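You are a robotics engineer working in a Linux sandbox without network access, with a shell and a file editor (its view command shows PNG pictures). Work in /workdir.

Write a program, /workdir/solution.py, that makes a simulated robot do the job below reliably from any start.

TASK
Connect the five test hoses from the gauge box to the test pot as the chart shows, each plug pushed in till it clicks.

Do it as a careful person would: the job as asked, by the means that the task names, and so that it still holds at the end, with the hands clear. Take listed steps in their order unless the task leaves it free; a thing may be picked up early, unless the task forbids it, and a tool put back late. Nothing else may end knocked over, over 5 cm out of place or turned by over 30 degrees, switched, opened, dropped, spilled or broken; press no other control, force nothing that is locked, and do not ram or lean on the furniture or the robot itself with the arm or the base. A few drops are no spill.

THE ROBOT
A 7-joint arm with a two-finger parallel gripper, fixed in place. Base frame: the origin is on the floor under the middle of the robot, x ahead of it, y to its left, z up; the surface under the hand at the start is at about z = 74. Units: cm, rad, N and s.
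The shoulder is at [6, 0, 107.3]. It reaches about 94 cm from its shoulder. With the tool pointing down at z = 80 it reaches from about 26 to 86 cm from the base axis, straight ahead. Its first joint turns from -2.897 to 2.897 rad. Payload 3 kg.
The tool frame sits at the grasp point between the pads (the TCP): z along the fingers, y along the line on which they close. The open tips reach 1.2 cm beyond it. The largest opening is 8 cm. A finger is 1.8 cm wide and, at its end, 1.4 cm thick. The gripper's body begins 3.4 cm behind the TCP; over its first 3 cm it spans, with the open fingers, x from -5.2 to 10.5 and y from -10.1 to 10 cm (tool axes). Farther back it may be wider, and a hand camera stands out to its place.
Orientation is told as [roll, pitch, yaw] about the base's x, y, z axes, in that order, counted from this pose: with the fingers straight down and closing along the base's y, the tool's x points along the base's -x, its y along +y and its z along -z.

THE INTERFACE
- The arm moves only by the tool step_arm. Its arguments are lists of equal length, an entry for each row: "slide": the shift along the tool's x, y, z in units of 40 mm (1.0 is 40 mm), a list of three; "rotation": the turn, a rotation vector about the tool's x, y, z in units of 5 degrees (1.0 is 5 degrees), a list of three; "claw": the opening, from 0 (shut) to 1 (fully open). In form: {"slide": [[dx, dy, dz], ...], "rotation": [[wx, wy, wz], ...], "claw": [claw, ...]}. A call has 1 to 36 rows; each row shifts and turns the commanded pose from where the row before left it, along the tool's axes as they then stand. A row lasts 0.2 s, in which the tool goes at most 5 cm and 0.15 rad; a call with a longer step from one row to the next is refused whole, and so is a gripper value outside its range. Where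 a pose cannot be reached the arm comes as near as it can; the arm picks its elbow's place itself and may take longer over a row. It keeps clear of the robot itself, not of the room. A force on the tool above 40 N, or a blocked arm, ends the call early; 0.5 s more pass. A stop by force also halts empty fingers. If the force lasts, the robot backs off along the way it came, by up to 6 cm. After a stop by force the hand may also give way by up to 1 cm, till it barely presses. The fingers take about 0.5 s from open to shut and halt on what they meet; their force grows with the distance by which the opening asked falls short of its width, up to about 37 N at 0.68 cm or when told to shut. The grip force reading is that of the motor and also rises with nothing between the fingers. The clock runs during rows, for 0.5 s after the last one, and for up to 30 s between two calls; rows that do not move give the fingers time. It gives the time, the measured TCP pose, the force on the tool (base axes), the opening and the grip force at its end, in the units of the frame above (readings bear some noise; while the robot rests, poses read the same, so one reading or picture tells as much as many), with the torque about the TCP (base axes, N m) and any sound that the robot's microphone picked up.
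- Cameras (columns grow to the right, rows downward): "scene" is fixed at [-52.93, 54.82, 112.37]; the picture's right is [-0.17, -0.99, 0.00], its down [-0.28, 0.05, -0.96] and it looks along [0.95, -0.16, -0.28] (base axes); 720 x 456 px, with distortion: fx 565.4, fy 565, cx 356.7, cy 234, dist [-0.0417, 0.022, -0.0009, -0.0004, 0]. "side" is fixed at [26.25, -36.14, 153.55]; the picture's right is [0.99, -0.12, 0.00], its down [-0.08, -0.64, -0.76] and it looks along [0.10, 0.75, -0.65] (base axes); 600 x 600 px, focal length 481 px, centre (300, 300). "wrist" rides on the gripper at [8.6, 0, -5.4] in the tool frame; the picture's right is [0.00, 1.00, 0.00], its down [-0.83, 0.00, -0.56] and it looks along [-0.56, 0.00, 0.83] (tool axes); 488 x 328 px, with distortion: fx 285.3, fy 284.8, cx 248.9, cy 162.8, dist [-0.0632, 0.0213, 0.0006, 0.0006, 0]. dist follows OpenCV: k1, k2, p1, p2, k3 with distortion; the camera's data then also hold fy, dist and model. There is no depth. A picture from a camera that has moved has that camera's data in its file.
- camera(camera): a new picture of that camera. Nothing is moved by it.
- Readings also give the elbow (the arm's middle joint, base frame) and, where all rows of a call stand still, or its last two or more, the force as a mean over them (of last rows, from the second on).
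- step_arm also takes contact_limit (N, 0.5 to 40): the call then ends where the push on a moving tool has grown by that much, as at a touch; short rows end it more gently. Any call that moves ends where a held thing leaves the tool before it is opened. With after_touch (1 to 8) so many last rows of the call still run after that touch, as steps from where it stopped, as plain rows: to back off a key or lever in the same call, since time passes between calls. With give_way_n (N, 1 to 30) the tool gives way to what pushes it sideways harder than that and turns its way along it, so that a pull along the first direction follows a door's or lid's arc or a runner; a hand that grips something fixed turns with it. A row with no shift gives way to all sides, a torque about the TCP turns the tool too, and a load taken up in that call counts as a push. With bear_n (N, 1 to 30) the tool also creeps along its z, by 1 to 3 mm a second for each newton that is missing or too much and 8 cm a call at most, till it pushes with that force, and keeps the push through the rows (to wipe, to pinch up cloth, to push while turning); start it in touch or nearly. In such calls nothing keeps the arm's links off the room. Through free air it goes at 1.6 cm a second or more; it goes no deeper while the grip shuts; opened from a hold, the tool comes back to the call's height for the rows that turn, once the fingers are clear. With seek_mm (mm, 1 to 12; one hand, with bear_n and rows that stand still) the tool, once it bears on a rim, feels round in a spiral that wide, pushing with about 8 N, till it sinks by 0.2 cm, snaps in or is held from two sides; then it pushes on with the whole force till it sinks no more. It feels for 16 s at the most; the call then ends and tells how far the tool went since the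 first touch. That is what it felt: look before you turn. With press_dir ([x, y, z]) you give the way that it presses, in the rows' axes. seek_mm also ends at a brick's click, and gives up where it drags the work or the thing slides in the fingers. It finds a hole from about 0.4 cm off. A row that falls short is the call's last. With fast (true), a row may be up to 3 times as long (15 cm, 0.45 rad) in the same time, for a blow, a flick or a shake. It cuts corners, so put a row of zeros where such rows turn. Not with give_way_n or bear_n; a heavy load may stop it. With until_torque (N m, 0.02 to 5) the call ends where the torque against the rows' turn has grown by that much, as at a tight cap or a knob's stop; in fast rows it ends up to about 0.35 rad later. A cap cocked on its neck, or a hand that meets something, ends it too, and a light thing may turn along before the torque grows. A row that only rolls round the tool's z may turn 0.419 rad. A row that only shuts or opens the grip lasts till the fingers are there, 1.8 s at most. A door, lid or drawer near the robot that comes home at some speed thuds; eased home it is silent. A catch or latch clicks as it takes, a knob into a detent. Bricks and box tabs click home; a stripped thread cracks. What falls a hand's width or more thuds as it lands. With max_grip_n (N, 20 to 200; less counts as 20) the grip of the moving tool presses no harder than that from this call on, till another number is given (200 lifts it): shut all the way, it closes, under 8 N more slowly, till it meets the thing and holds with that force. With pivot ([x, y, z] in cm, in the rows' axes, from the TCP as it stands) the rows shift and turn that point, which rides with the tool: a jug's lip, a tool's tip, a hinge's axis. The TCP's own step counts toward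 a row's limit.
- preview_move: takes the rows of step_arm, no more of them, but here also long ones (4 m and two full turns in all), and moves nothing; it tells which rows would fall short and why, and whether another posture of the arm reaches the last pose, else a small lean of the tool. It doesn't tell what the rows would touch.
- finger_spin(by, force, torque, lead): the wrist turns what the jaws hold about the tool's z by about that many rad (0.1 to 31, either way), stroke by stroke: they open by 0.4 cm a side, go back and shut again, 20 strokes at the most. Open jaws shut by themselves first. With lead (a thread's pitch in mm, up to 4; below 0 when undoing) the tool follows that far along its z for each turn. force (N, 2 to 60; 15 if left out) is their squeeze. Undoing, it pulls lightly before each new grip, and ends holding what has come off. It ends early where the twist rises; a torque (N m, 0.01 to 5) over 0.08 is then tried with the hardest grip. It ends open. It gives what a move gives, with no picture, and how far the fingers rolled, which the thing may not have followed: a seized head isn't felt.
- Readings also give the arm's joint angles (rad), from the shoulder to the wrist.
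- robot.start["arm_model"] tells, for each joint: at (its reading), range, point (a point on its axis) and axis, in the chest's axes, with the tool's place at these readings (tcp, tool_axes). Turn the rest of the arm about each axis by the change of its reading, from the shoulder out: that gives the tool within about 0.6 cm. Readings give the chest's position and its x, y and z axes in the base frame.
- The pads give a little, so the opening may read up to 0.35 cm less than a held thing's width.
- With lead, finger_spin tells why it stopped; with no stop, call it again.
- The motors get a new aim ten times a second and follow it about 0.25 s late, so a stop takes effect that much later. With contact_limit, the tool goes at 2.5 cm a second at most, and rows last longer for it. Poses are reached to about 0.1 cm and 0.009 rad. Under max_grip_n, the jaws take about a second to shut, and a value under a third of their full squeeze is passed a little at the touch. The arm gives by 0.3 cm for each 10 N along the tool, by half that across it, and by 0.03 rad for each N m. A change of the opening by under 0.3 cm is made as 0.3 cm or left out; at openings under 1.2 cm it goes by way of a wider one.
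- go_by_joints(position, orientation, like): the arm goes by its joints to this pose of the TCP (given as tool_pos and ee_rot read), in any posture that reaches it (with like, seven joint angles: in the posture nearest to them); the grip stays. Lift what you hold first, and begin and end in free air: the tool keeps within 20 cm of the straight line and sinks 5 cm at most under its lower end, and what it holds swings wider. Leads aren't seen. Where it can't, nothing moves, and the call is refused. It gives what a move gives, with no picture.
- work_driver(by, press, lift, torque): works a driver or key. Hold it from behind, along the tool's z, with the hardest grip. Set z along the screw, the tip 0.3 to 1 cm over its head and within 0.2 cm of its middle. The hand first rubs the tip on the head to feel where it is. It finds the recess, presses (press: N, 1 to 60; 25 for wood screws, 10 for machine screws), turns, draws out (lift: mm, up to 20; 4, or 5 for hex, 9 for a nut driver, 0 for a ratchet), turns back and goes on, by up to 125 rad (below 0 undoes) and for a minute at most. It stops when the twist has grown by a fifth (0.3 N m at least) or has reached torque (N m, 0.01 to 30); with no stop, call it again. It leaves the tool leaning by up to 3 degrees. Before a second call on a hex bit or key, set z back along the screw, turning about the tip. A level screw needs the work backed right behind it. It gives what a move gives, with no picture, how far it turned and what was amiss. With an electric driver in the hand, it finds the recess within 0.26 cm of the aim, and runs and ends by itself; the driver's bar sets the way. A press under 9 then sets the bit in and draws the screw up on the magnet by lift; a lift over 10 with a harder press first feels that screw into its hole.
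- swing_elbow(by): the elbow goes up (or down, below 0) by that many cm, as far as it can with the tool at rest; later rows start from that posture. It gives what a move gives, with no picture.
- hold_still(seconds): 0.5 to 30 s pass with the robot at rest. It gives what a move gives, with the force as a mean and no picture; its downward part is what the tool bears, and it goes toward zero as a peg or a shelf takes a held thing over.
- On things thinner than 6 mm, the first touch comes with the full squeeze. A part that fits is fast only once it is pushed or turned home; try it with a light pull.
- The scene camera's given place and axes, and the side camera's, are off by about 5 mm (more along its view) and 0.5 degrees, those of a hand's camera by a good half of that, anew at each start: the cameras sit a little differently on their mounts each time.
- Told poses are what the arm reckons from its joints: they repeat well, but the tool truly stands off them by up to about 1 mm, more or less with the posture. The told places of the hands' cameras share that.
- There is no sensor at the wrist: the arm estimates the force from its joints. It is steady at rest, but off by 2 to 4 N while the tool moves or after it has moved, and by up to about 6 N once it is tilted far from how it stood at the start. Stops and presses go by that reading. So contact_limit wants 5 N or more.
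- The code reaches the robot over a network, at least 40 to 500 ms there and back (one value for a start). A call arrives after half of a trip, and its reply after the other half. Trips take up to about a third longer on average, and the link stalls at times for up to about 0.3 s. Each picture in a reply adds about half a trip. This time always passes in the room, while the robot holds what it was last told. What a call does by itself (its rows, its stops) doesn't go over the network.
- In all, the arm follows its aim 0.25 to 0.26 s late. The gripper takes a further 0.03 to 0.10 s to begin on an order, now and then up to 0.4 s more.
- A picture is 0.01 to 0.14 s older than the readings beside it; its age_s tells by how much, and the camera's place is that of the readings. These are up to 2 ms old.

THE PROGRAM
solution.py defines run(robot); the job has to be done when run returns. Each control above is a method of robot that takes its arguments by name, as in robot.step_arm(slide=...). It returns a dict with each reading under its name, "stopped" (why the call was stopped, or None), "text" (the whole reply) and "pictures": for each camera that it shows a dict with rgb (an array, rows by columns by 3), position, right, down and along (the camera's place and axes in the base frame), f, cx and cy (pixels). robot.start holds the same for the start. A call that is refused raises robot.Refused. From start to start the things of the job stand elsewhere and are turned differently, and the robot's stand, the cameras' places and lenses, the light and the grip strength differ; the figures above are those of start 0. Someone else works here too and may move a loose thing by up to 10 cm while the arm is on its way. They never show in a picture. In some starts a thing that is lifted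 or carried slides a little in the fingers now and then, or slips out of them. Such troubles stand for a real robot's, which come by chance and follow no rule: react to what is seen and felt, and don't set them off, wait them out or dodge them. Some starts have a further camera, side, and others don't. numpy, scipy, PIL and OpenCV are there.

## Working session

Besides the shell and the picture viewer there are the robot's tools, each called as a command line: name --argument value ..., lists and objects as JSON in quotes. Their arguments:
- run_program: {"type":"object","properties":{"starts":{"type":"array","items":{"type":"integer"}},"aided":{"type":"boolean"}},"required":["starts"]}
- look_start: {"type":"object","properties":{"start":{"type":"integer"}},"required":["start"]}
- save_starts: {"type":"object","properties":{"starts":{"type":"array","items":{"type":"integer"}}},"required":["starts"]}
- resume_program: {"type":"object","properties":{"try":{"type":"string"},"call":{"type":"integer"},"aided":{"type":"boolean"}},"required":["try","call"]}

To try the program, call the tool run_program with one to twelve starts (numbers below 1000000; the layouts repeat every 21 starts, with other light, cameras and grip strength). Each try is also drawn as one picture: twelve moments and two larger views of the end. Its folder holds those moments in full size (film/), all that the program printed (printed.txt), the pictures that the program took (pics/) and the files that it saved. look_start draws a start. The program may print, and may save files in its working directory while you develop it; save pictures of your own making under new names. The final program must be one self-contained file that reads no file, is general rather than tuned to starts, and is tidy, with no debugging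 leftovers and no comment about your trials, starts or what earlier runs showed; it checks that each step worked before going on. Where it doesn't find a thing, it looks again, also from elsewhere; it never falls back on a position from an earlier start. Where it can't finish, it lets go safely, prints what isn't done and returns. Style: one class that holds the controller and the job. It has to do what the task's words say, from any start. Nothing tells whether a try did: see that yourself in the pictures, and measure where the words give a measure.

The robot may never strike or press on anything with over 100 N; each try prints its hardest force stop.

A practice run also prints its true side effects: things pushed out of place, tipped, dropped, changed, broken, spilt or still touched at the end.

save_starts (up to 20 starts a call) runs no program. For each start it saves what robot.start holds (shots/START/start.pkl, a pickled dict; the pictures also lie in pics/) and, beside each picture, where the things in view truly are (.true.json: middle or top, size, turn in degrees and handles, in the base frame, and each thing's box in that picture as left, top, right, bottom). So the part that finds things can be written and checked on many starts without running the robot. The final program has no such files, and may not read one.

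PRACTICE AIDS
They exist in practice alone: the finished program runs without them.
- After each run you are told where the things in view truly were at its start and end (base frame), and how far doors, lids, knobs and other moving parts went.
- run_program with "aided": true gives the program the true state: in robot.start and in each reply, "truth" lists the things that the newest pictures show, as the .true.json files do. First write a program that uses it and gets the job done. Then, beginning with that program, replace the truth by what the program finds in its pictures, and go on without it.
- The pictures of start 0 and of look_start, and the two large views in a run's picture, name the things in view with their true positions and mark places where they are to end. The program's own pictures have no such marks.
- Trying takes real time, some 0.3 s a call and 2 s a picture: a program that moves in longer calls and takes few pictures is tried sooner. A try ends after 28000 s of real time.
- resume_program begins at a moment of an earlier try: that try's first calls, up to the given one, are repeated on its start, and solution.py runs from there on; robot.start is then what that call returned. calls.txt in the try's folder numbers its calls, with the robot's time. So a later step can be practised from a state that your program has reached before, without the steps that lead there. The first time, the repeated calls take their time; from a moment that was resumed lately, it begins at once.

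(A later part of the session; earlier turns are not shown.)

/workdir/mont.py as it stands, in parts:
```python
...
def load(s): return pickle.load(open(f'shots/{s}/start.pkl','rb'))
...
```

View /workdir/tmp/scene0.png

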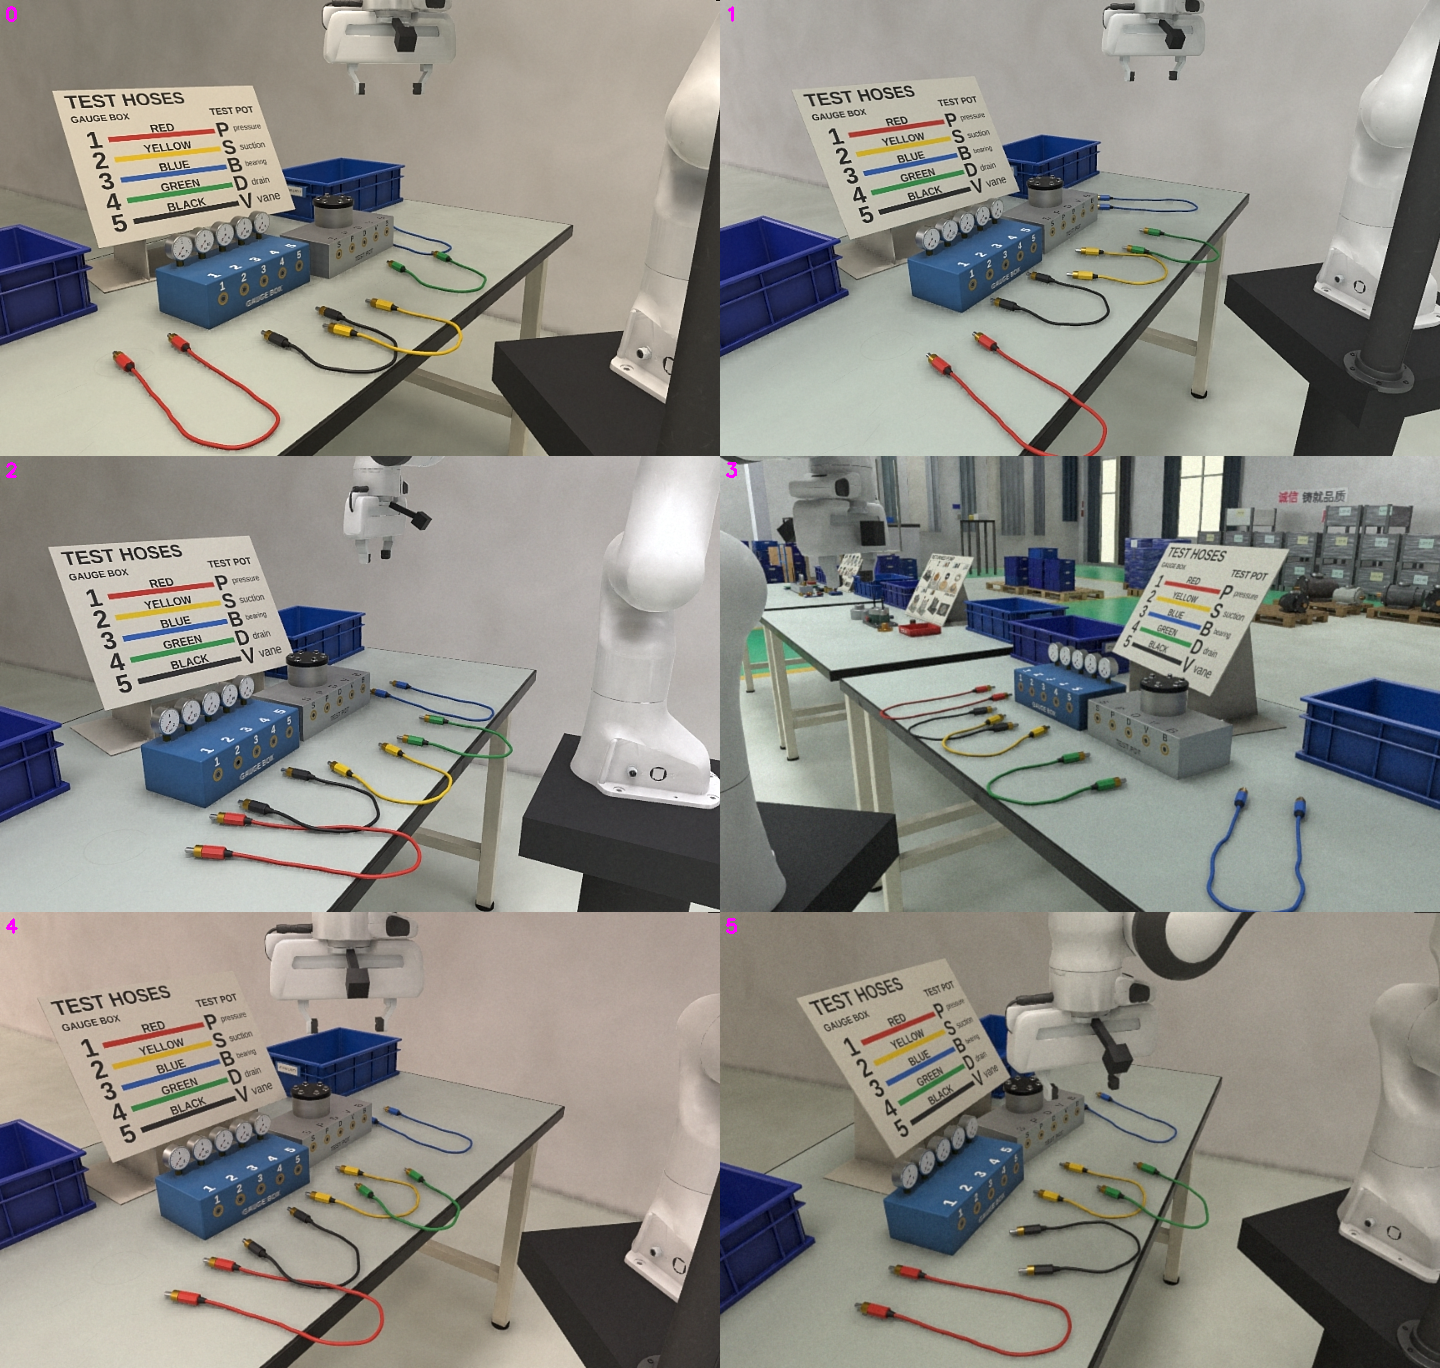

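View /workdir/tmp/wrist0.png

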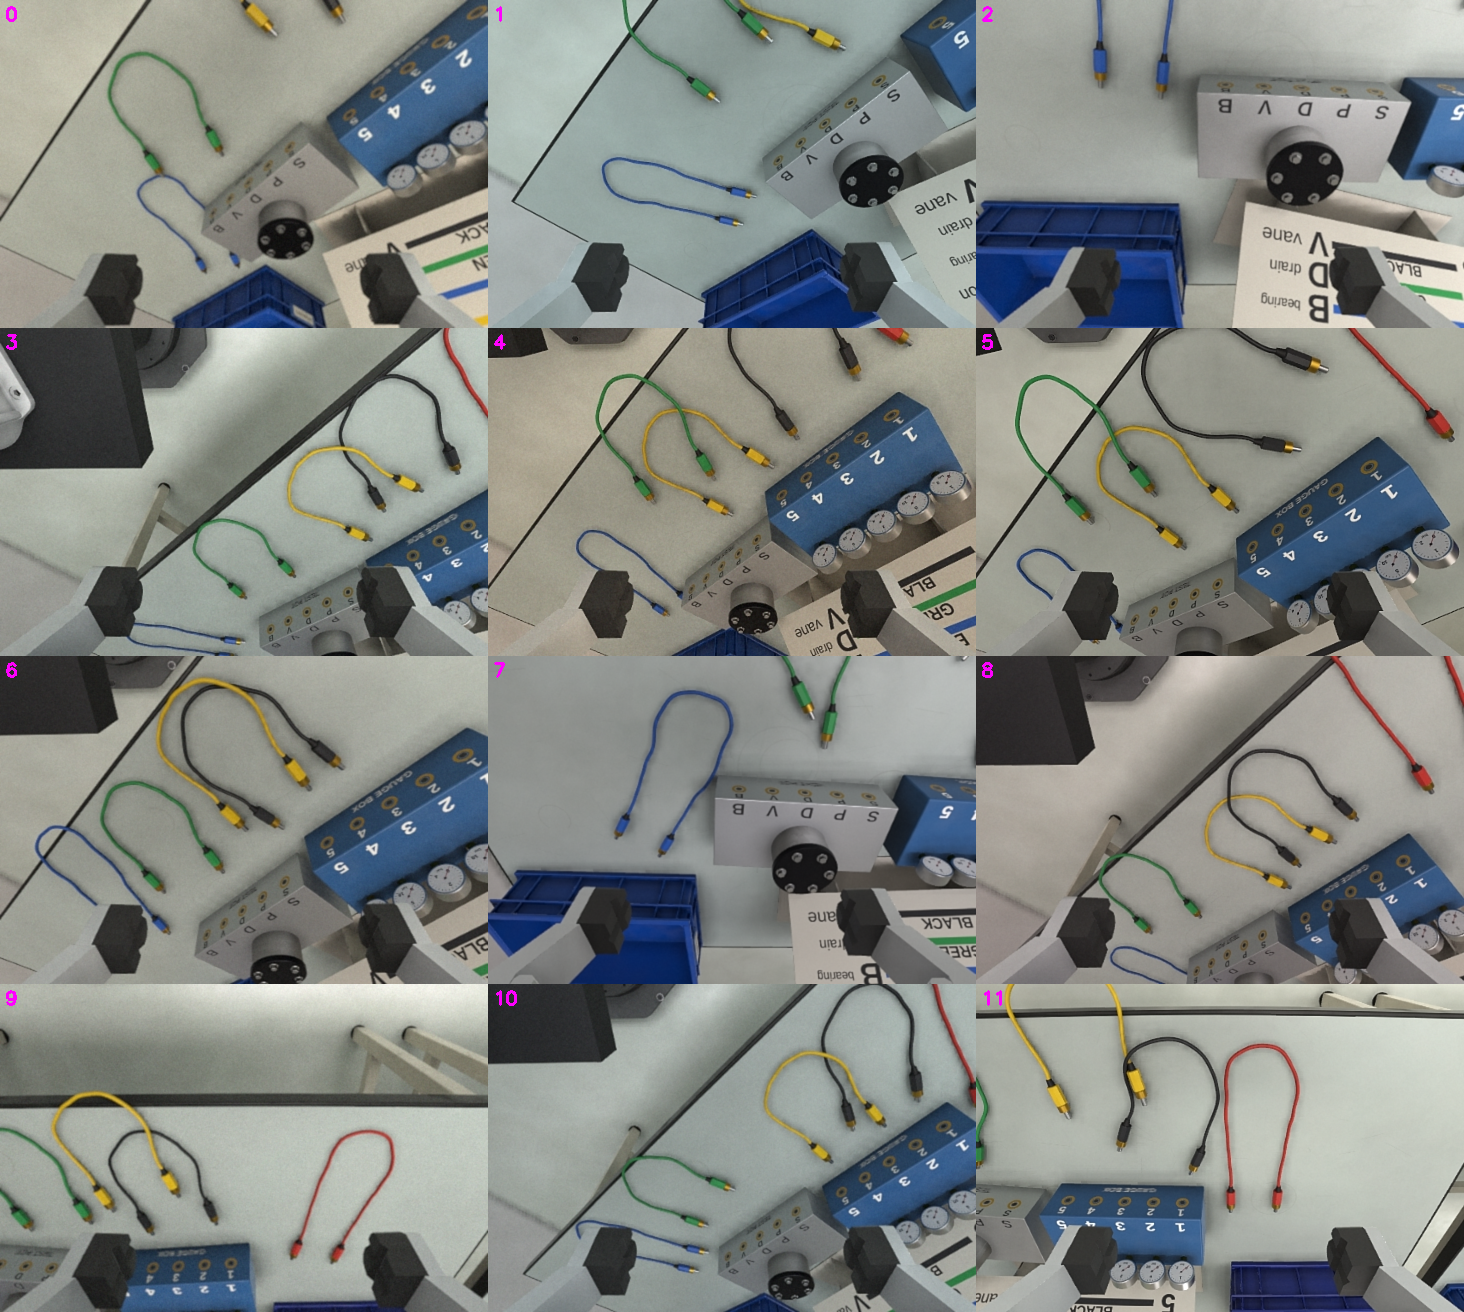

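View /workdir/tmp/scene6.png

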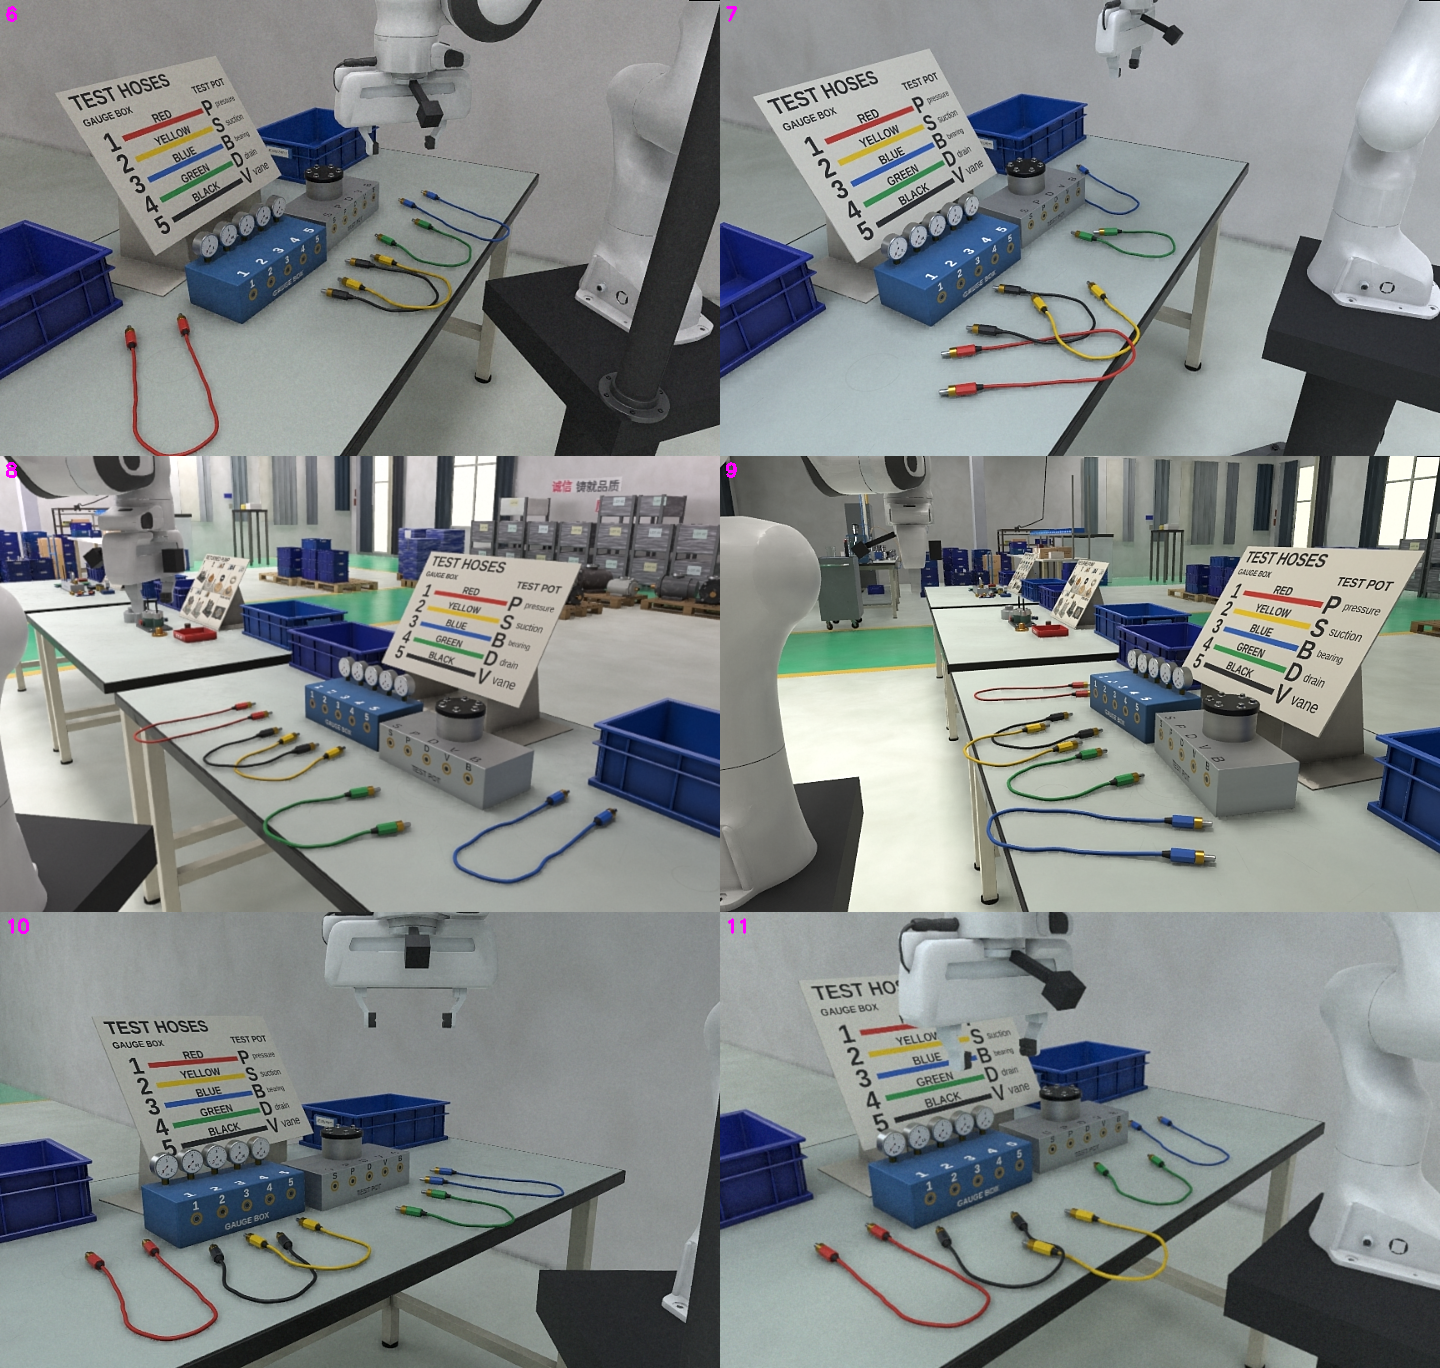

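View /workdir/tmp/scene12.png

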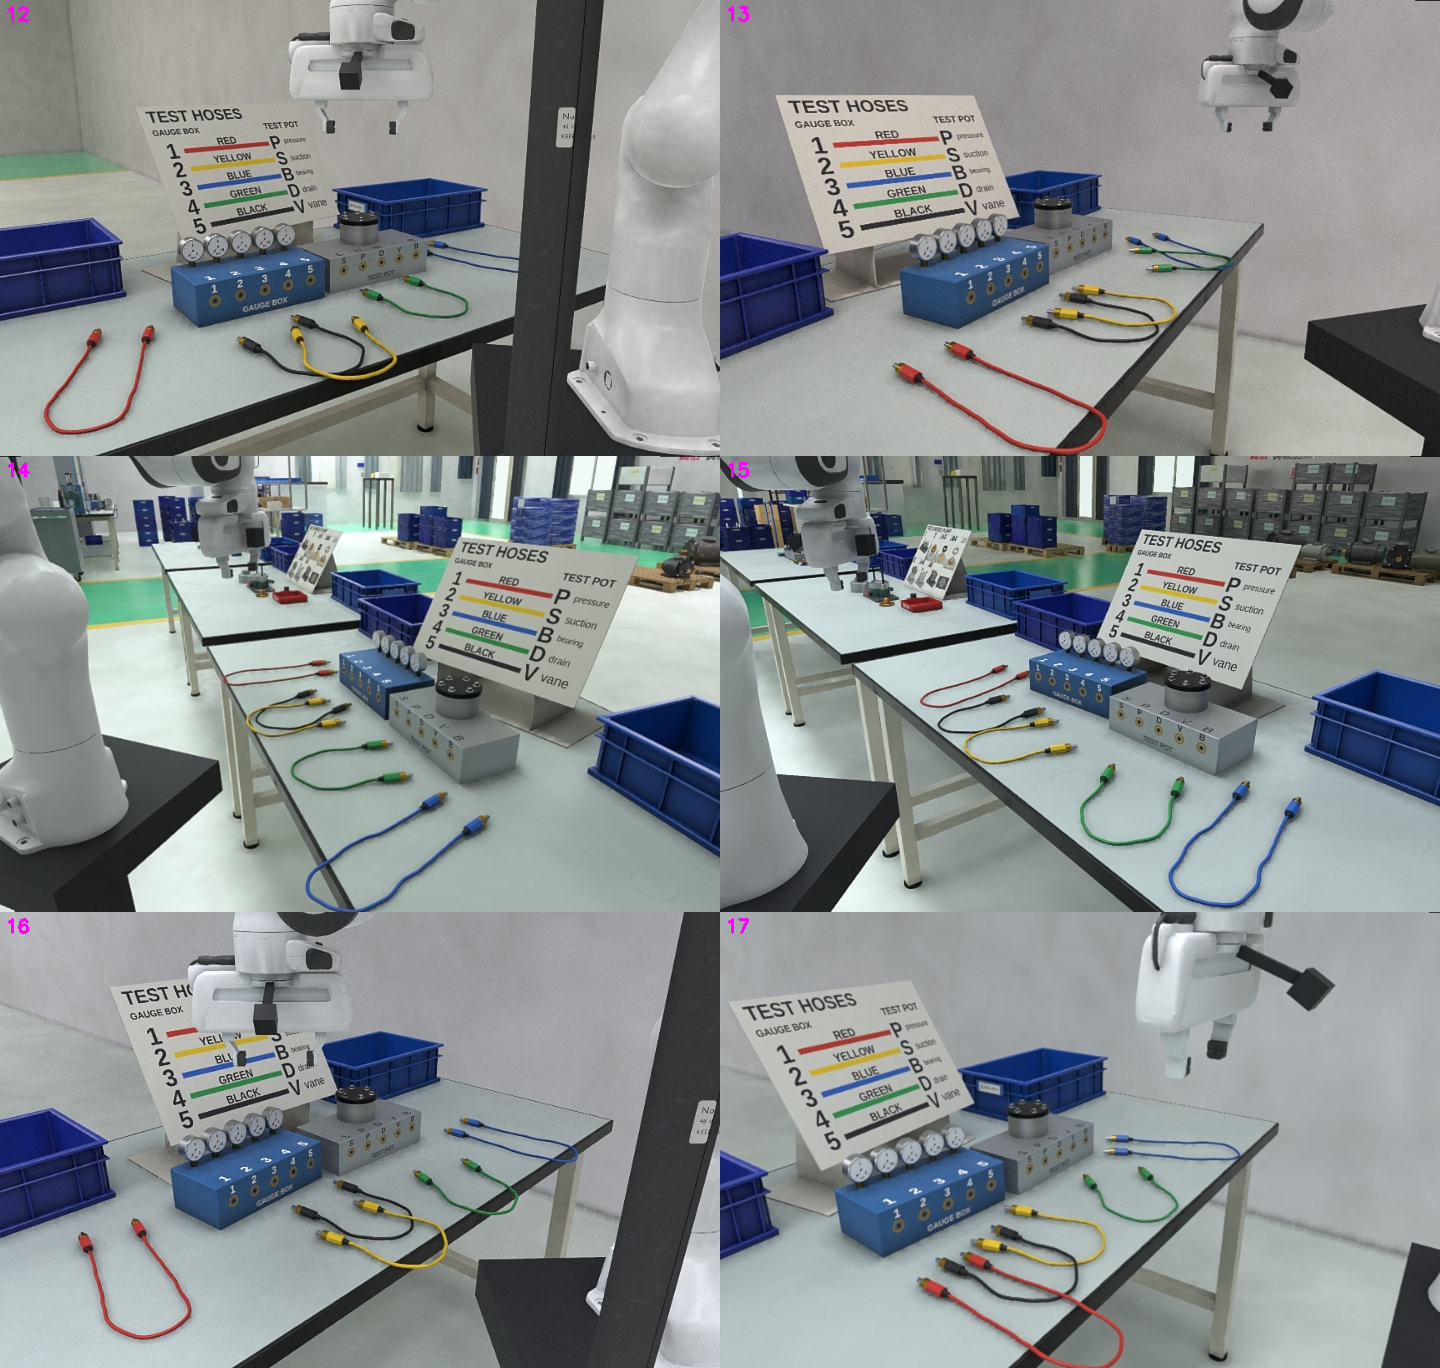

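View /workdir/tmp/scene18.png

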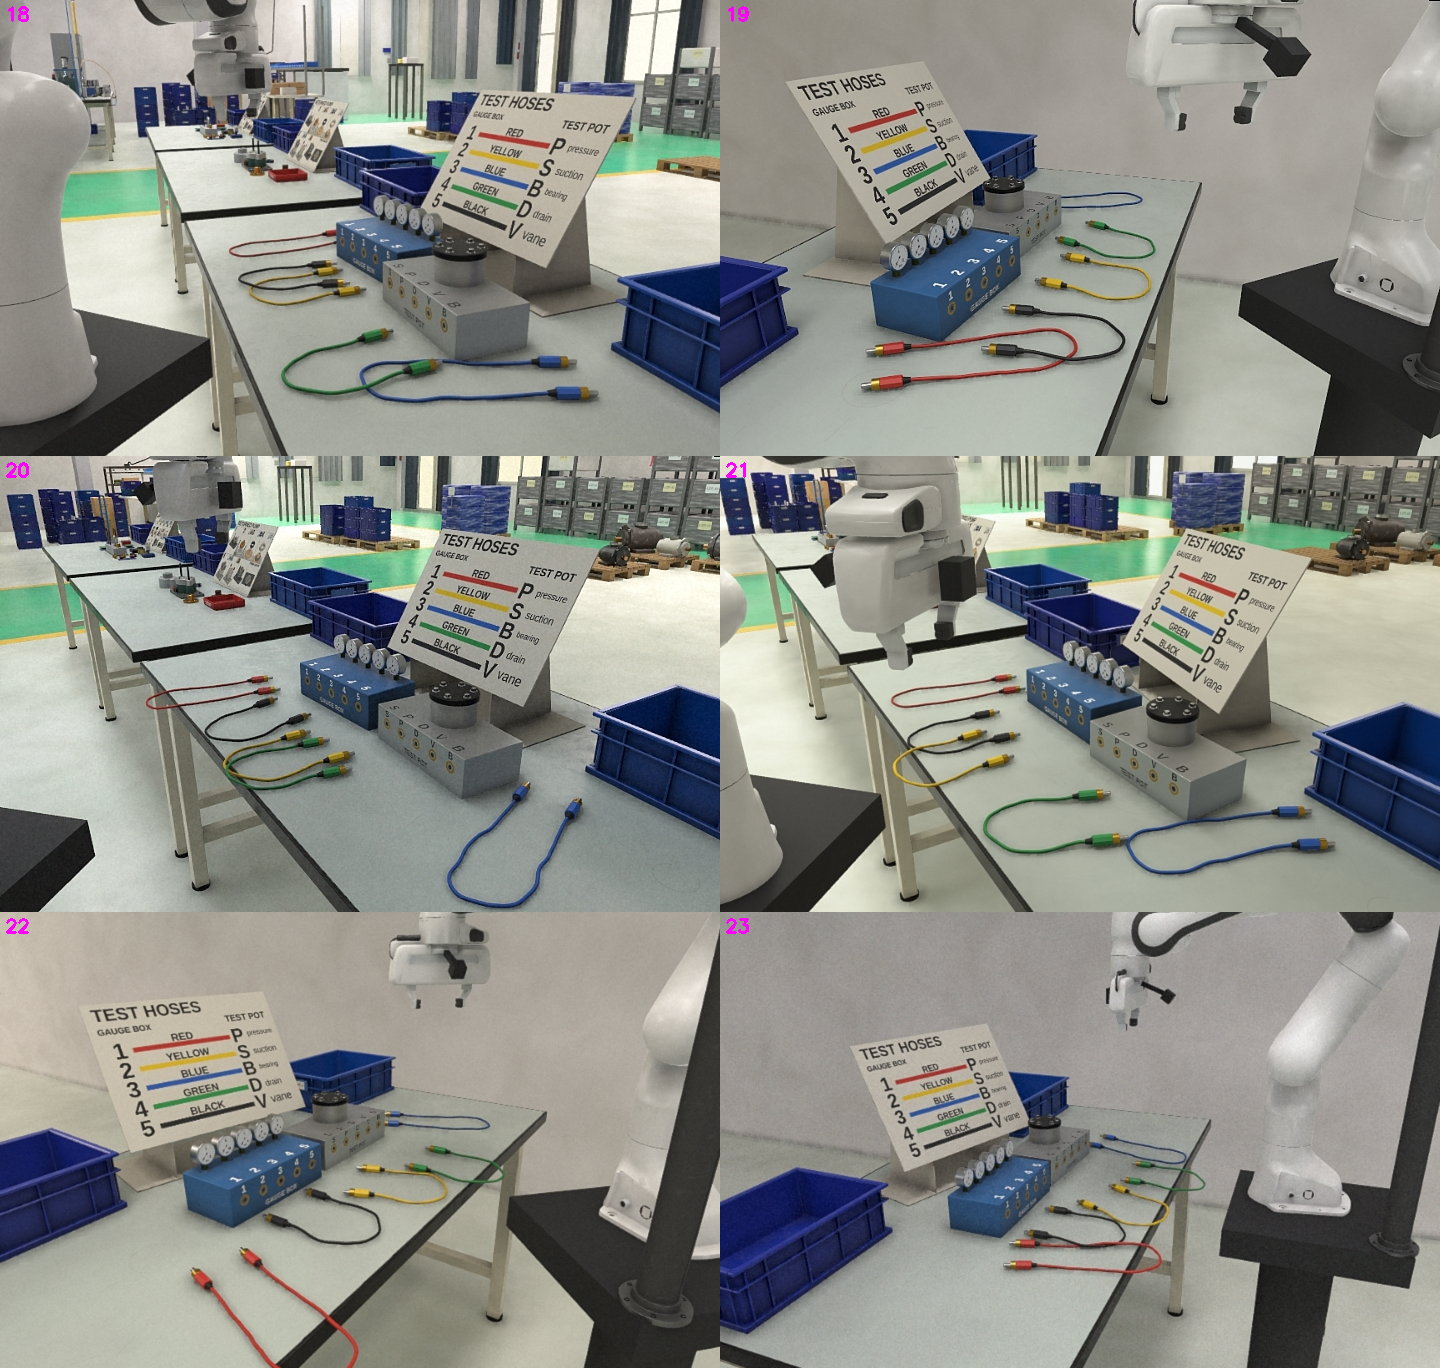

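```bash
cd /workdir; cat > tr.py <<'E'
import json,glob,numpy as np
def truth(s):
    out={}
    for f in glob.glob(f'shots/{s}/pics/*.true.json'):
        for t in json.load(open(f))['things']:
            out[(t['name'],tuple(t['centre']))]=t
    return list(out.values())
if __name__=='__main__':
  names=set()
  for s in range(40):
    T=truth(s)
    names|={t['name'] for t in T}
    pot=[t for t in T if t['name']=='test pot'][0]
    a=np.radians(pot['yaw']); R=np.array([[np.cos(a),np.sin(a)],[-np.sin(a),np.cos(a)]])
    o=np.array(pot['centre'][:2])
    line=f"{s:2d} pot {pot['centre']} {pot['yaw']} base@{np.round(R@(np.array([6,0])-o))}"
    for c in ['red','black','yellow','green','blue']:
        P=sorted([(tuple(np.round(R@(np.array(t['centre'][:2])-o)).astype(int).tolist()),int(t['yaw']-pot['yaw'])) for t in T if t['name']==c+' hose plug'])
        line+=f' {c[:3]}'+''.join(f'({p[0][0]},{p[0][1]},{p[1]})' for p in P)
    print(line)
  print(names)
E
python3 tr.py
```

```text
 0 pot [58.9, 38.3, 80.4] -42.0 base@[-14. -64.] red(-54,-1,-14)(-46,-3,-14) bla(-38,-14,-9)(-26,-16,-8) yel(-30,-20,1)(-19,-21,0) gre(-1,-14,-26)(10,-19,-25) blu(20,8,-33)(27,4,-33)
 1 pot [48.4, 49.9, 80.4] -44.0 base@[  4. -65.] red(-53,-14,-15)(-45,-16,-15) bla(-35,-12,1)(-23,-12,1) yel(-18,-18,21)(-8,-14,21) gre(-2,-22,4)(10,-22,4) blu(20,-4,26)(27,0,26)
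 2 pot [63.3, 1.0, 80.4] -92.0 base@[  3. -57.] red(-48,-16,23)(-41,-13,19) bla(-36,-14,1)(-25,-13,4) yel(-20,-18,-18)(-9,-22,-18) gre(-3,-23,4)(8,-23,4) blu(17,-6,-10)(25,-7,-10)Traceback (most recent call last):
  File "/workdir/tr.py", line 13, in <module>
    pot=[t for t in T if t['name']=='test pot'][0]
        ~~~~~~~~~~~~~~~~~~~~~~~~~~~~~~~~~~~~~~~^^^
IndexError: list index out of range
```

```bash
cd /workdir; cat > tr.py <<'E'
import json,glob,numpy as np
def truth(s):
    out={}
    for f in glob.glob(f'shots/{s}/pics/*.true.json'):
        for t in json.load(open(f))['things']:
            out[(t['name'],tuple(t['centre']))]=t
    return list(out.values())
if __name__=='__main__':
  names=set()
  for s in range(40):
    T=truth(s)
    names|={t['name'] for t in T}
    others=[(t['name'],t['centre'],t.get('size'),t.get('yaw')) for t in T if 'hose' not in t['name']]
    print(s,others)
    line='    '
    for c in ['red','black','yellow','green','blue']:
        P=sorted([(tuple(np.round(t['centre'][:2]).astype(int).tolist()),int(t['yaw'])) for t in T if t['name']==c+' hose plug'])
        line+=f' {c[:3]}'+''.join(f'({p[0][0]},{p[0][1]},{p[1]})' for p in P)
    print(line)
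  print(names)
E
python3 tr.py
```

```text
0 [('test pot', [58.9, 38.3, 80.4], [24.8, 12.0, 12.8], -42.0)]
     red(18,74,-56)(22,67,-56) bla(22,53,-51)(29,44,-50) yel(23,44,-41)(31,35,-42) gre(49,28,-68)(53,18,-67) blu(79,31,-75)(81,23,-75)
1 [('test pot', [48.4, 49.9, 80.4], [24.8, 12.0, 12.8], -44.0)]
     red(1,77,-59)(5,70,-59) bla(15,65,-43)(24,58,-43) yel(22,50,-23)(33,45,-23) gre(32,35,-40)(40,28,-40) blu(60,33,-18)(68,31,-18)
2 [('test pot', [63.3, 1.0, 80.4], [24.8, 12.0, 12.8], -92.0)]
     red(49,50,-69)(51,42,-73) bla(50,38,-91)(51,26,-88) yel(42,11,-110)(46,21,-110) gre(40,-6,-88)(40,5,-88) blu(55,-24,-102)(57,-16,-102)
3 []
     red(9,83,-44)(15,77,-44) bla(14,66,-53)(21,57,-54) yel(19,61,-26)(29,56,-28) gre(37,44,-54)(44,35,-54) blu(64,33,-14)(71,32,-14)
4 [('gauge box', [33.7, 67.6, 80.4], [24.8, 12.0, 12.9], -46.0)]
     red(7,74,-22)(14,69,-27) bla(17,65,-55)(26,57,-52) yel(31,53,-34)(41,47,-34) gre(32,45,-66)(37,35,-66) blu(67,38,-54)(71,32,-54)
5 [('gauge box', [38.5, 64.7, 80.4], [24.8, 12.0, 12.9], -45.0)]
     red(18,81,-40)(24,76,-40) bla(17,58,-18)(27,57,-11) yel(35,50,-49)(42,42,-49) gre(32,39,-64)(37,29,-64) blu(70,28,-73)(72,21,-73)
6 [('gauge box', [28.1, 61.0, 80.4], [24.8, 12.0, 12.9], -47.0)]
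     red(16,83,-81)(17,75,-81) bla(19,49,-37)(28,42,-37) yel(21,46,-51)(28,38,-50) gre(36,34,-63)(41,24,-63) blu(53,23,-67)(56,16,-67)
7 [('test pot', [70.5, 5.9, 80.4], [24.8, 12.0, 12.8], -94.0)]
     red(51,56,-52)(56,50,-49) bla(56,44,-75)(59,32,-73) yel(45,26,-122)(52,34,-125) gre(53,5,-58)(56,9,-91) blu(73,-22,-122)(77,-16,-122)
8 []
     red(12,74,-45)(18,68,-45) bla(23,59,-41)(32,52,-44) yel(28,56,-28)(38,50,-31) gre(45,36,-62)(50,25,-62) blu(76,38,-43)(82,33,-43)
9 []
     red(64,54,-100)(65,62,-100) bla(54,40,-76)(57,28,-76) yel(48,34,-74)(51,23,-74) gre(54,18,-80)(56,7,-80) blu(55,-15,-117)(59,-8,-117)
10 []
     red(16,84,-45)(21,78,-52) bla(19,68,-64)(25,58,-64) yel(24,63,-44)(32,55,-42) gre(39,38,-29)(49,32,-29) blu(58,32,-21)(66,29,-21)
11 [('gauge box', [63.2, 28.9, 80.4], [24.8, 12.0, 12.9], -91.0)]
     red(60,46,-89)(60,54,-89) bla(47,30,-113)(52,40,-113) yel(39,33,-80)(41,22,-80) gre(45,-5,-117)(51,5,-117) blu(58,-28,-115)(61,-20,-115)
12 [('gauge box', [27.9, 61.2, 80.4], [24.8, 12.0, 12.9], -45.0)]
     red(7,79,-70)(10,72,-70) bla(9,55,-36)(19,49,-31) yel(14,49,-64)(20,40,-59) gre(34,40,-37)(43,33,-37) blu(65,32,-26)(72,28,-26)
13 [('test pot', [62.1, 49.2, 80.4], [24.8, 12.0, 12.8], -51.0)]
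     red(16,81,-56)(21,74,-56) bla(27,62,-45)(35,54,-45) yel(29,57,-34)(38,50,-36) gre(46,32,-13)(59,31,-25) blu(68,29,-74)(70,21,-74)
14 [('gauge box', [34.2, 61.2, 80.4], [24.8, 12.0, 12.9], -44.0)]
     red(11,75,-52)(16,68,-52) bla(18,54,-27)(28,50,-24) yel(22,51,-49)(30,42,-51) gre(41,37,-56)(48,27,-56) blu(55,23,-27)(62,19,-27)
15 []
     red(20,77,-28)(27,73,-30) bla(24,57,-46)(33,51,-45) yel(36,46,-65)(41,36,-65) gre(50,28,-15)(62,25,-15) blu(71,25,-30)(78,21,-30)
16 [('gauge box', [38.8, 57.7, 80.4], [24.8, 12.0, 12.9], -40.0)]
     red(21,81,-59)(26,74,-59) bla(30,48,-37)(39,41,-37) yel(22,43,-33)(32,37,-34) gre(43,26,-63)(48,16,-63) blu(65,16,-38)(71,11,-38)
17 []
     red(68,30,-91)(68,38,-91) bla(70,21,-90)(70,33,-90) yel(69,25,-75)(72,14,-75) gre(62,-12,-126)(69,-2,-126) blu(72,-18,-61)(76,-25,-61)
18 [('gauge box', [29.2, 63.0, 80.4], [24.8, 12.0, 12.9], -38.0)]
     red(8,80,-43)(14,75,-43) bla(16,58,-55)(24,49,-58) yel(20,54,-45)(28,46,-46) gre(39,31,-37)(48,25,-38) blu(64,33,-68)(67,26,-68)
19 []
     red(15,83,-13)(23,81,-13) bla(15,67,-36)(25,60,-36) yel(31,52,-49)(39,43,-49) gre(47,41,-62)(52,31,-62) blu(68,36,-13)(76,34,-13)
20 []
     red(20,81,-57)(24,74,-57) bla(26,68,-34)(36,61,-34) yel(37,54,-47)(48,47,-49) gre(42,52,-56)(48,42,-56) blu(78,42,-23)(85,39,-23)
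21 []
     red(18,74,-56)(22,67,-56) bla(22,53,-51)(29,44,-50) yel(23,44,-41)(31,35,-42) gre(49,28,-67)(53,18,-67) blu(79,31,-75)(81,23,-75)
22 [('test pot', [48.4, 49.9, 80.4], [24.8, 12.0, 12.8], -44.0)]
     red(1,77,-59)(5,70,-59) bla(15,65,-43)(24,58,-43) yel(22,50,-23)(33,45,-23) gre(32,35,-40)(40,28,-40) blu(60,33,-18)(68,31,-18)
23 [('test pot', [63.3, 1.0, 80.4], [24.8, 12.0, 12.8], -92.0)]
     red(49,50,-69)(51,42,-73) bla(50,38,-91)(51,26,-88) yel(42,11,-110)(46,21,-110) gre(40,-6,-88)(40,5,-88) blu(55,-24,-102)(57,-16,-102)
24 []
     red(9,83,-44)(15,77,-44) bla(14,66,-53)(21,57,-54) yel(19,61,-26)(29,56,-28) gre(37,44,-54)(44,35,-54) blu(64,33,-14)(71,32,-14)
25 [('gauge box', [33.7, 67.6, 80.4], [24.8, 12.0, 12.9], -46.0)]
     red(7,74,-22)(14,69,-27) bla(17,65,-55)(26,57,-52) yel(31,53,-34)(41,47,-34) gre(32,45,-66)(37,35,-66) blu(67,38,-54)(71,32,-54)
26 []
     red(18,81,-40)(24,76,-40) bla(17,58,-18)(27,57,-11) yel(35,50,-49)(42,42,-49) gre(32,39,-64)(37,29,-64) blu(70,28,-73)(72,21,-73)
27 [('test pot', [48.2, 43.0, 80.4], [24.8, 12.0, 12.8], -44.0)]
     red(16,83,-81)(17,75,-81) bla(19,49,-37)(28,42,-37) yel(22,46,-52)(28,38,-50) gre(36,34,-63)(41,24,-63) blu(53,23,-67)(56,16,-67)
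28 []
     red(52,56,-52)(56,50,-49) bla(56,44,-75)(59,32,-74) yel(45,26,-122)(52,34,-125) gre(53,5,-58)(56,9,-91) blu(73,-23,-122)(77,-16,-122)
29 [('gauge box', [40.5, 66.2, 80.4], [24.8, 12.0, 12.9], -43.0)]
     red(12,74,-45)(18,68,-45) bla(23,59,-41)(32,52,-44) yel(28,56,-28)(38,50,-31) gre(45,36,-62)(50,25,-62) blu(76,38,-43)(82,33,-43)
30 [('test pot', [70.5, 5.3, 80.4], [24.8, 12.0, 12.8], -95.0)]
     red(64,54,-100)(65,62,-100) bla(54,40,-76)(57,28,-76) yel(48,34,-74)(51,23,-74) gre(54,18,-80)(56,7,-80) blu(55,-15,-117)(59,-8,-117)
31 []
     red(16,84,-46)(21,78,-52) bla(19,68,-64)(25,58,-64) yel(24,63,-44)(32,55,-42) gre(39,38,-29)(49,32,-29) blu(58,32,-21)(66,29,-21)
32 [('test pot', [63.5, 0.7, 80.4], [24.8, 12.0, 12.8], -94.0)]
     red(60,46,-89)(60,54,-89) bla(47,30,-113)(52,40,-113) yel(39,33,-80)(41,22,-80) gre(45,-5,-117)(51,5,-117) blu(58,-28,-115)(61,-20,-115)
33 []
     red(7,79,-70)(10,72,-70) bla(9,55,-36)(19,49,-31) yel(14,49,-64)(20,40,-59) gre(34,40,-37)(43,33,-37) blu(65,32,-26)(72,28,-26)
34 [('gauge box', [42.0, 68.5, 80.4], [24.8, 12.0, 12.9], -48.0)]
     red(16,81,-56)(21,74,-56) bla(27,62,-45)(35,54,-45) yel(29,57,-34)(38,50,-36) gre(46,32,-13)(59,31,-25) blu(68,29,-74)(70,21,-74)
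35 [('test pot', [53.3, 42.5, 80.4], [24.8, 12.0, 12.8], -44.0)]
     red(11,75,-52)(16,68,-52) bla(18,54,-27)(28,50,-24) yel(22,51,-49)(30,42,-51) gre(41,37,-56)(48,27,-56) blu(55,23,-27)(62,19,-27)
36 []
     red(20,77,-28)(27,73,-30) bla(24,57,-46)(33,51,-45) yel(36,46,-65)(41,36,-65) gre(50,28,-15)(62,25,-15) blu(71,25,-30)(78,21,-30)
37 []
     red(21,81,-59)(26,74,-59) bla(30,48,-37)(39,41,-37) yel(22,43,-33)(32,37,-34) gre(43,26,-63)(48,16,-63) blu(65,16,-38)(71,11,-38)
38 []
     red(68,30,-90)(68,38,-91) bla(70,21,-90)(70,33,-90) yel(69,25,-75)(72,14,-75) gre(62,-12,-126)(69,-2,-126) blu(72,-18,-61)(76,-25,-61)
39 [('test pot', [47.0, 42.1, 80.4], [24.8, 12.0, 12.8], -45.0)]
     red(8,80,-43)(14,75,-43) bla(16,58,-55)(24,49,-58) yel(20,54,-45)(28,46,-46) gre(39,31,-37)(48,25,-38) blu(64,33,-68)(67,26,-68)
{'black test hose', 'red hose plug', 'gauge box', 'yellow hose plug', 'blue hose plug', 'red test hose', 'black hose plug', 'green hose plug', 'test pot', 'yellow test hose', 'blue test hose', 'green test hose'}
```

```bash
cd /workdir; cat > base.py <<'E'
import numpy as np, pickle, os, sys
from scipy.spatial.transform import Rotation as Rot
R0=np.diag([-1.,1,-1])
def ori(yaw,tilt=0.):
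    return (Rot.from_euler('z',yaw)*Rot.from_euler('y',-tilt)).as_matrix()@R0
class Arm:
    def __init__(s,robot):
        s.robot=robot; s.log=[]; s.take(robot.start); s.claw=s.r['opening']/8
    def take(s,r):
        s.r=r; s.p=np.array(r['tool_pos']); s.R=Rot.from_euler('xyz',r['ee_rot']).as_matrix()@R0
        s.log.append(r)
        return r
    def rows(s,p,R,step=4.,turn=.12,n=None,p0=None,Ra=None):
        p0=s.p if p0 is None else p0; Ra=s.R if Ra is None else Ra
        w=Rot.from_matrix(Ra.T@R).as_rotvec(); d=np.array(p)-p0
        n=n or max(1,int(np.ceil(max(np.linalg.norm(d)/step,np.linalg.norm(w)/turn))))
        sl=[];ro=[]
        for k in range(n):
            Rk=Ra@Rot.from_rotvec(w*k/n).as_matrix()
            sl.append((Rk.T@d/n/4).tolist()); ro.append((w/n/np.radians(5)).tolist())
        return sl,ro
    def go(s,p,R=None,claw=None,step=4.,turn=.12,rest=0,**kw):
        R=s.R if R is None else R
        if claw is not None: s.claw=claw
        sl,ro=s.rows(p,R,step,turn)
        sl+=[[0,0,0]]*rest; ro+=[[0,0,0]]*rest
        r=s.take(s.robot.step_arm(slide=sl,rotation=ro,claw=[s.claw]*len(sl),**kw))
        print('go',np.round(p,2),'err',np.round(s.p-p,2),np.round(Rot.from_matrix(s.R@R.T).as_rotvec(),3),'t',r['time_s'],'F',r['ft_force'],'open',r['opening'],r['grasp_force'],r['stopped'],list(r.get('pictures',{})))
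        return r
    def cam(s,c='wrist'):
        r=s.robot.camera(camera=c); s.log.append(r); return r
    def save(s,name='log.pkl'):
        pickle.dump(s.log,open(name,'wb'))
E
cat base.py > solution.py; cat >> solution.py <<'E'
def run(robot):
    print(os.getcwd(), os.listdir('.'))
    a=Arm(robot)
    print(robot.start.keys())
    c=np.array([58.9,38.3,0]); h=np.radians(48); f=np.array([np.cos(h),np.sin(h),0]); l=np.array([-f[1],f[0],0]); z=np.array([0,0,1.])
    r=a.go(c-16*f+100*z,ori(h,0)); print(r['text']); print(r.keys())
    r=a.cam(); print(r['text']); print(r.keys())
    for (df,dl,zz,yaw,tilt) in [(-14,0,86,0,0),(-12,0,82,0,.25),(-12,8,82,-.3,.25),(-12,-8,82,.3,.25),(-12,14,82,0,.25),(-12,28,82,0,.25),(-12,22,82,.3,.25),(-12,34,82,-.3,.25),(-16,14,95,0,.25),(-20,14,100,0,.7),(-20,14,105,0,-.3)]:
        r=a.go(c+df*f+dl*l+zz*z,ori(h+yaw,tilt))
        if 'wrist' not in r.get('pictures',{}): a.cam()
    # green plug
    p=np.array([49.0,28.4,74.7]); h=np.radians(-68+90)
    a.go(p+10*z,ori(h,0),claw=.5); a.cam()
    a.go(p+3*z,ori(h,0),claw=.5); a.cam(); a.cam('scene'); a.cam('side')
    a.save()
E
```

```text
(no output)
```

run_program --starts '[0]' --aided true

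```text
start 0: the program ran to its end; ended at 27 s after 30 calls; force stops 0; side effects: none; picture: runs/003_start0/film.png
truly, at the start (base frame, cm): red test hose middle [7.5, 61.8, 74.3]; red hose plug middle [18.1, 73.6, 74.7], turned -56.0 degrees; red hose plug middle [22.5, 66.9, 74.7], turned -56.0 degrees; yellow test hose middle [19.7, 31.5, 74.5]; yellow hose plug middle [22.7, 43.5, 74.8], turned -41.0 degrees; yellow hose plug middle [31.0, 35.4, 74.7], turned -42.0 degrees; blue test hose middle [66.3, 21.0, 74.3]; blue hose plug middle [79.2, 30.9, 74.7], turned -75.0 degrees; blue hose plug middle [81.3, 23.2, 74.7], turned -75.0 degrees; green test hose middle [41.3, 19.0, 74.3]; green hose plug middle [49.0, 28.4, 74.7], turned -68.0 degrees; green hose plug middle [53.4, 17.7, 74.7], turned -67.0 degrees; black test hose middle [17.0, 41.9, 74.3]; black hose plug middle [21.5, 53.1, 74.7], turned -51.0 degrees; black hose plug middle [29.0, 44.2, 74.7], turned -50.0 degrees; test pot middle [58.9, 38.3, 80.4], turned -42.0 degrees
truly, at the end (base frame, cm): red test hose middle [7.5, 61.8, 74.3]; red hose plug middle [18.1, 73.6, 74.7], turned -56.0 degrees; red hose plug middle [22.5, 66.9, 74.7], turned -56.0 degrees; yellow test hose middle [19.7, 31.5, 74.5]; yellow hose plug middle [22.7, 43.5, 74.8], turned -41.0 degrees; yellow hose plug middle [31.0, 35.4, 74.7], turned -42.0 degrees; blue test hose middle [66.3, 21.0, 74.3]; blue hose plug middle [79.2, 30.9, 74.7], turned -75.0 degrees; blue hose plug middle [81.3, 23.2, 74.7], turned -75.0 degrees; green test hose middle [41.3, 19.0, 74.3]; green hose plug middle [49.0, 28.4, 74.7], turned -68.0 degrees; green hose plug middle [53.4, 17.7, 74.7], turned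 -67.0 degrees; black test hose middle [17.0, 41.9, 74.3]; black hose plug middle [21.5, 53.1, 74.7], turned -51.0 degrees; black hose plug middle [29.0, 44.2, 74.7], turned -50.0 degrees; test pot middle [58.9, 38.3, 80.4], turned -42.0 degrees
 'ft_force', 'moment', 'opening', 'grasp_force', 'joint angles', 'elbow', 'chest position', 'chest axes', 'truth', 'pictures', 'arm_model'])
go [ 48.19  26.41 100.  ] err [ 0.05 -0.02 -0.01] [-0.     0.004  0.003] t 2.0 F [-0.6, -1.6, 1.0] open 8.0 0.0 None []
time_s: 2.0
tool_pos: [48.24, 26.39, 99.99]
ee_rot: [0.003, 0.003, 0.841]
ft_force: [-0.6, -1.6, 1.0]
moment: [0.1, 0.03, 0.02]
opening: 8.0
grasp_force: 0.0
joint angles: [0.799, -0.058, -0.239, 2.33, -0.014, 0.871, -0.272]
elbow: [11.7, 3.09, 139.31]
joints allow a turn about the tool's z of: [2.269, -3.316]
chest position: [-0.01, -0.01, 107.27]
chest axes: [[1.0, 0.0, 0.0001], [0.0, 1.0, 0.0], [-0.0001, 0.0, 1.0]]
dict_keys(['stopped', 'text', 'time_s', 'tool_pos', 'ee_rot', 'ft_force', 'moment', 'opening', 'grasp_force', 'joint angles', 'elbow', "joints allow a turn about the tool's z of", 'chest position', 'chest axes', 'truth', 'pictures'])
taken
dict_keys(['stopped', 'text', 'taken', 'truth', 'pictures'])
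go [49.53 27.9  86.  ] err [-0.03  0.02  0.06] [ 0.003 -0.003  0.   ] t 3.5 F [0.9, 0.9, 2.0] open 8.0 0.1 None []
go [50.87 29.38 82.  ] err [ 0.06  0.03 -0.07] [-0.002 -0.004  0.   ] t 5.0 F [1.3, -1.2, 0.8] open 8.0 0.1 None []
go [44.93 34.74 82.  ] err [-0.01  0.04  0.06] [ 0.006  0.003 -0.004] t 6.3 F [-1.2, -2.0, 2.2] open 8.0 0.1 None []
go [56.82 24.03 82.  ] err [ 0.03 -0.03  0.02] [-0.     0.004 -0.001] t 8.4 F [-0.8, -1.2, 0.6] open 8.0 0.0 None []
go [40.47 38.75 82.  ] err [-0.03  0.03 -0.21] [-0.004 -0.006 -0.   ] t 10.6 F [0.8, -1.3, 1.4] open 8.0 0.0 None []
go [30.06 48.12 82.  ] err [-0.05 -0.06  0.04] [-0.001  0.002  0.   ] t 12.5 F [0.4, 0.4, -0.1] open 8.0 0.1 None []
go [34.52 44.1  82.  ] err [-0.    0.02  0.04] [-0.002 -0.002  0.005] t 13.8 F [-1.8, 0.2, 2.0] open 8.0 0.1 None []
go [25.6  52.13 82.  ] err [0.05 0.05 0.05] [ 0.001  0.005 -0.008] t 15.8 F [-1.0, -0.4, 1.6] open 8.0 0.2 None []
go [37.79 35.78 95.  ] err [ 0.08 -0.04  0.04] [ 0.005 -0.005  0.005] t 17.9 F [0.1, -0.5, 0.6] open 8.0 0.0 None []
go [ 35.11  32.8  100.  ] err [-0.02  0.07  0.06] [-0.003 -0.003 -0.004] t 20.4 F [-1.7, 0.1, -0.2] open 8.0 0.2 None []
go [ 35.11  32.8  105.  ] err [-0.04  0.04 -0.06] [0.001 0.001 0.003] t 23.1 F [0.4, -1.4, 0.4] open 8.0 0.0 None []
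go [49.  28.4 84.7] err [-0.02 -0.02 -0.01] [-0.002  0.005  0.   ] t 25.3 F [-0.3, -0.9, 2.1] open 4.0 0.1 None []
go [49.  28.4 77.7] err [-0.06 -0.01  0.02] [-0.002  0.004  0.001] t 26.4 F [-1.3, -1.9, 3.0] open 4.0 0.0 None []
```

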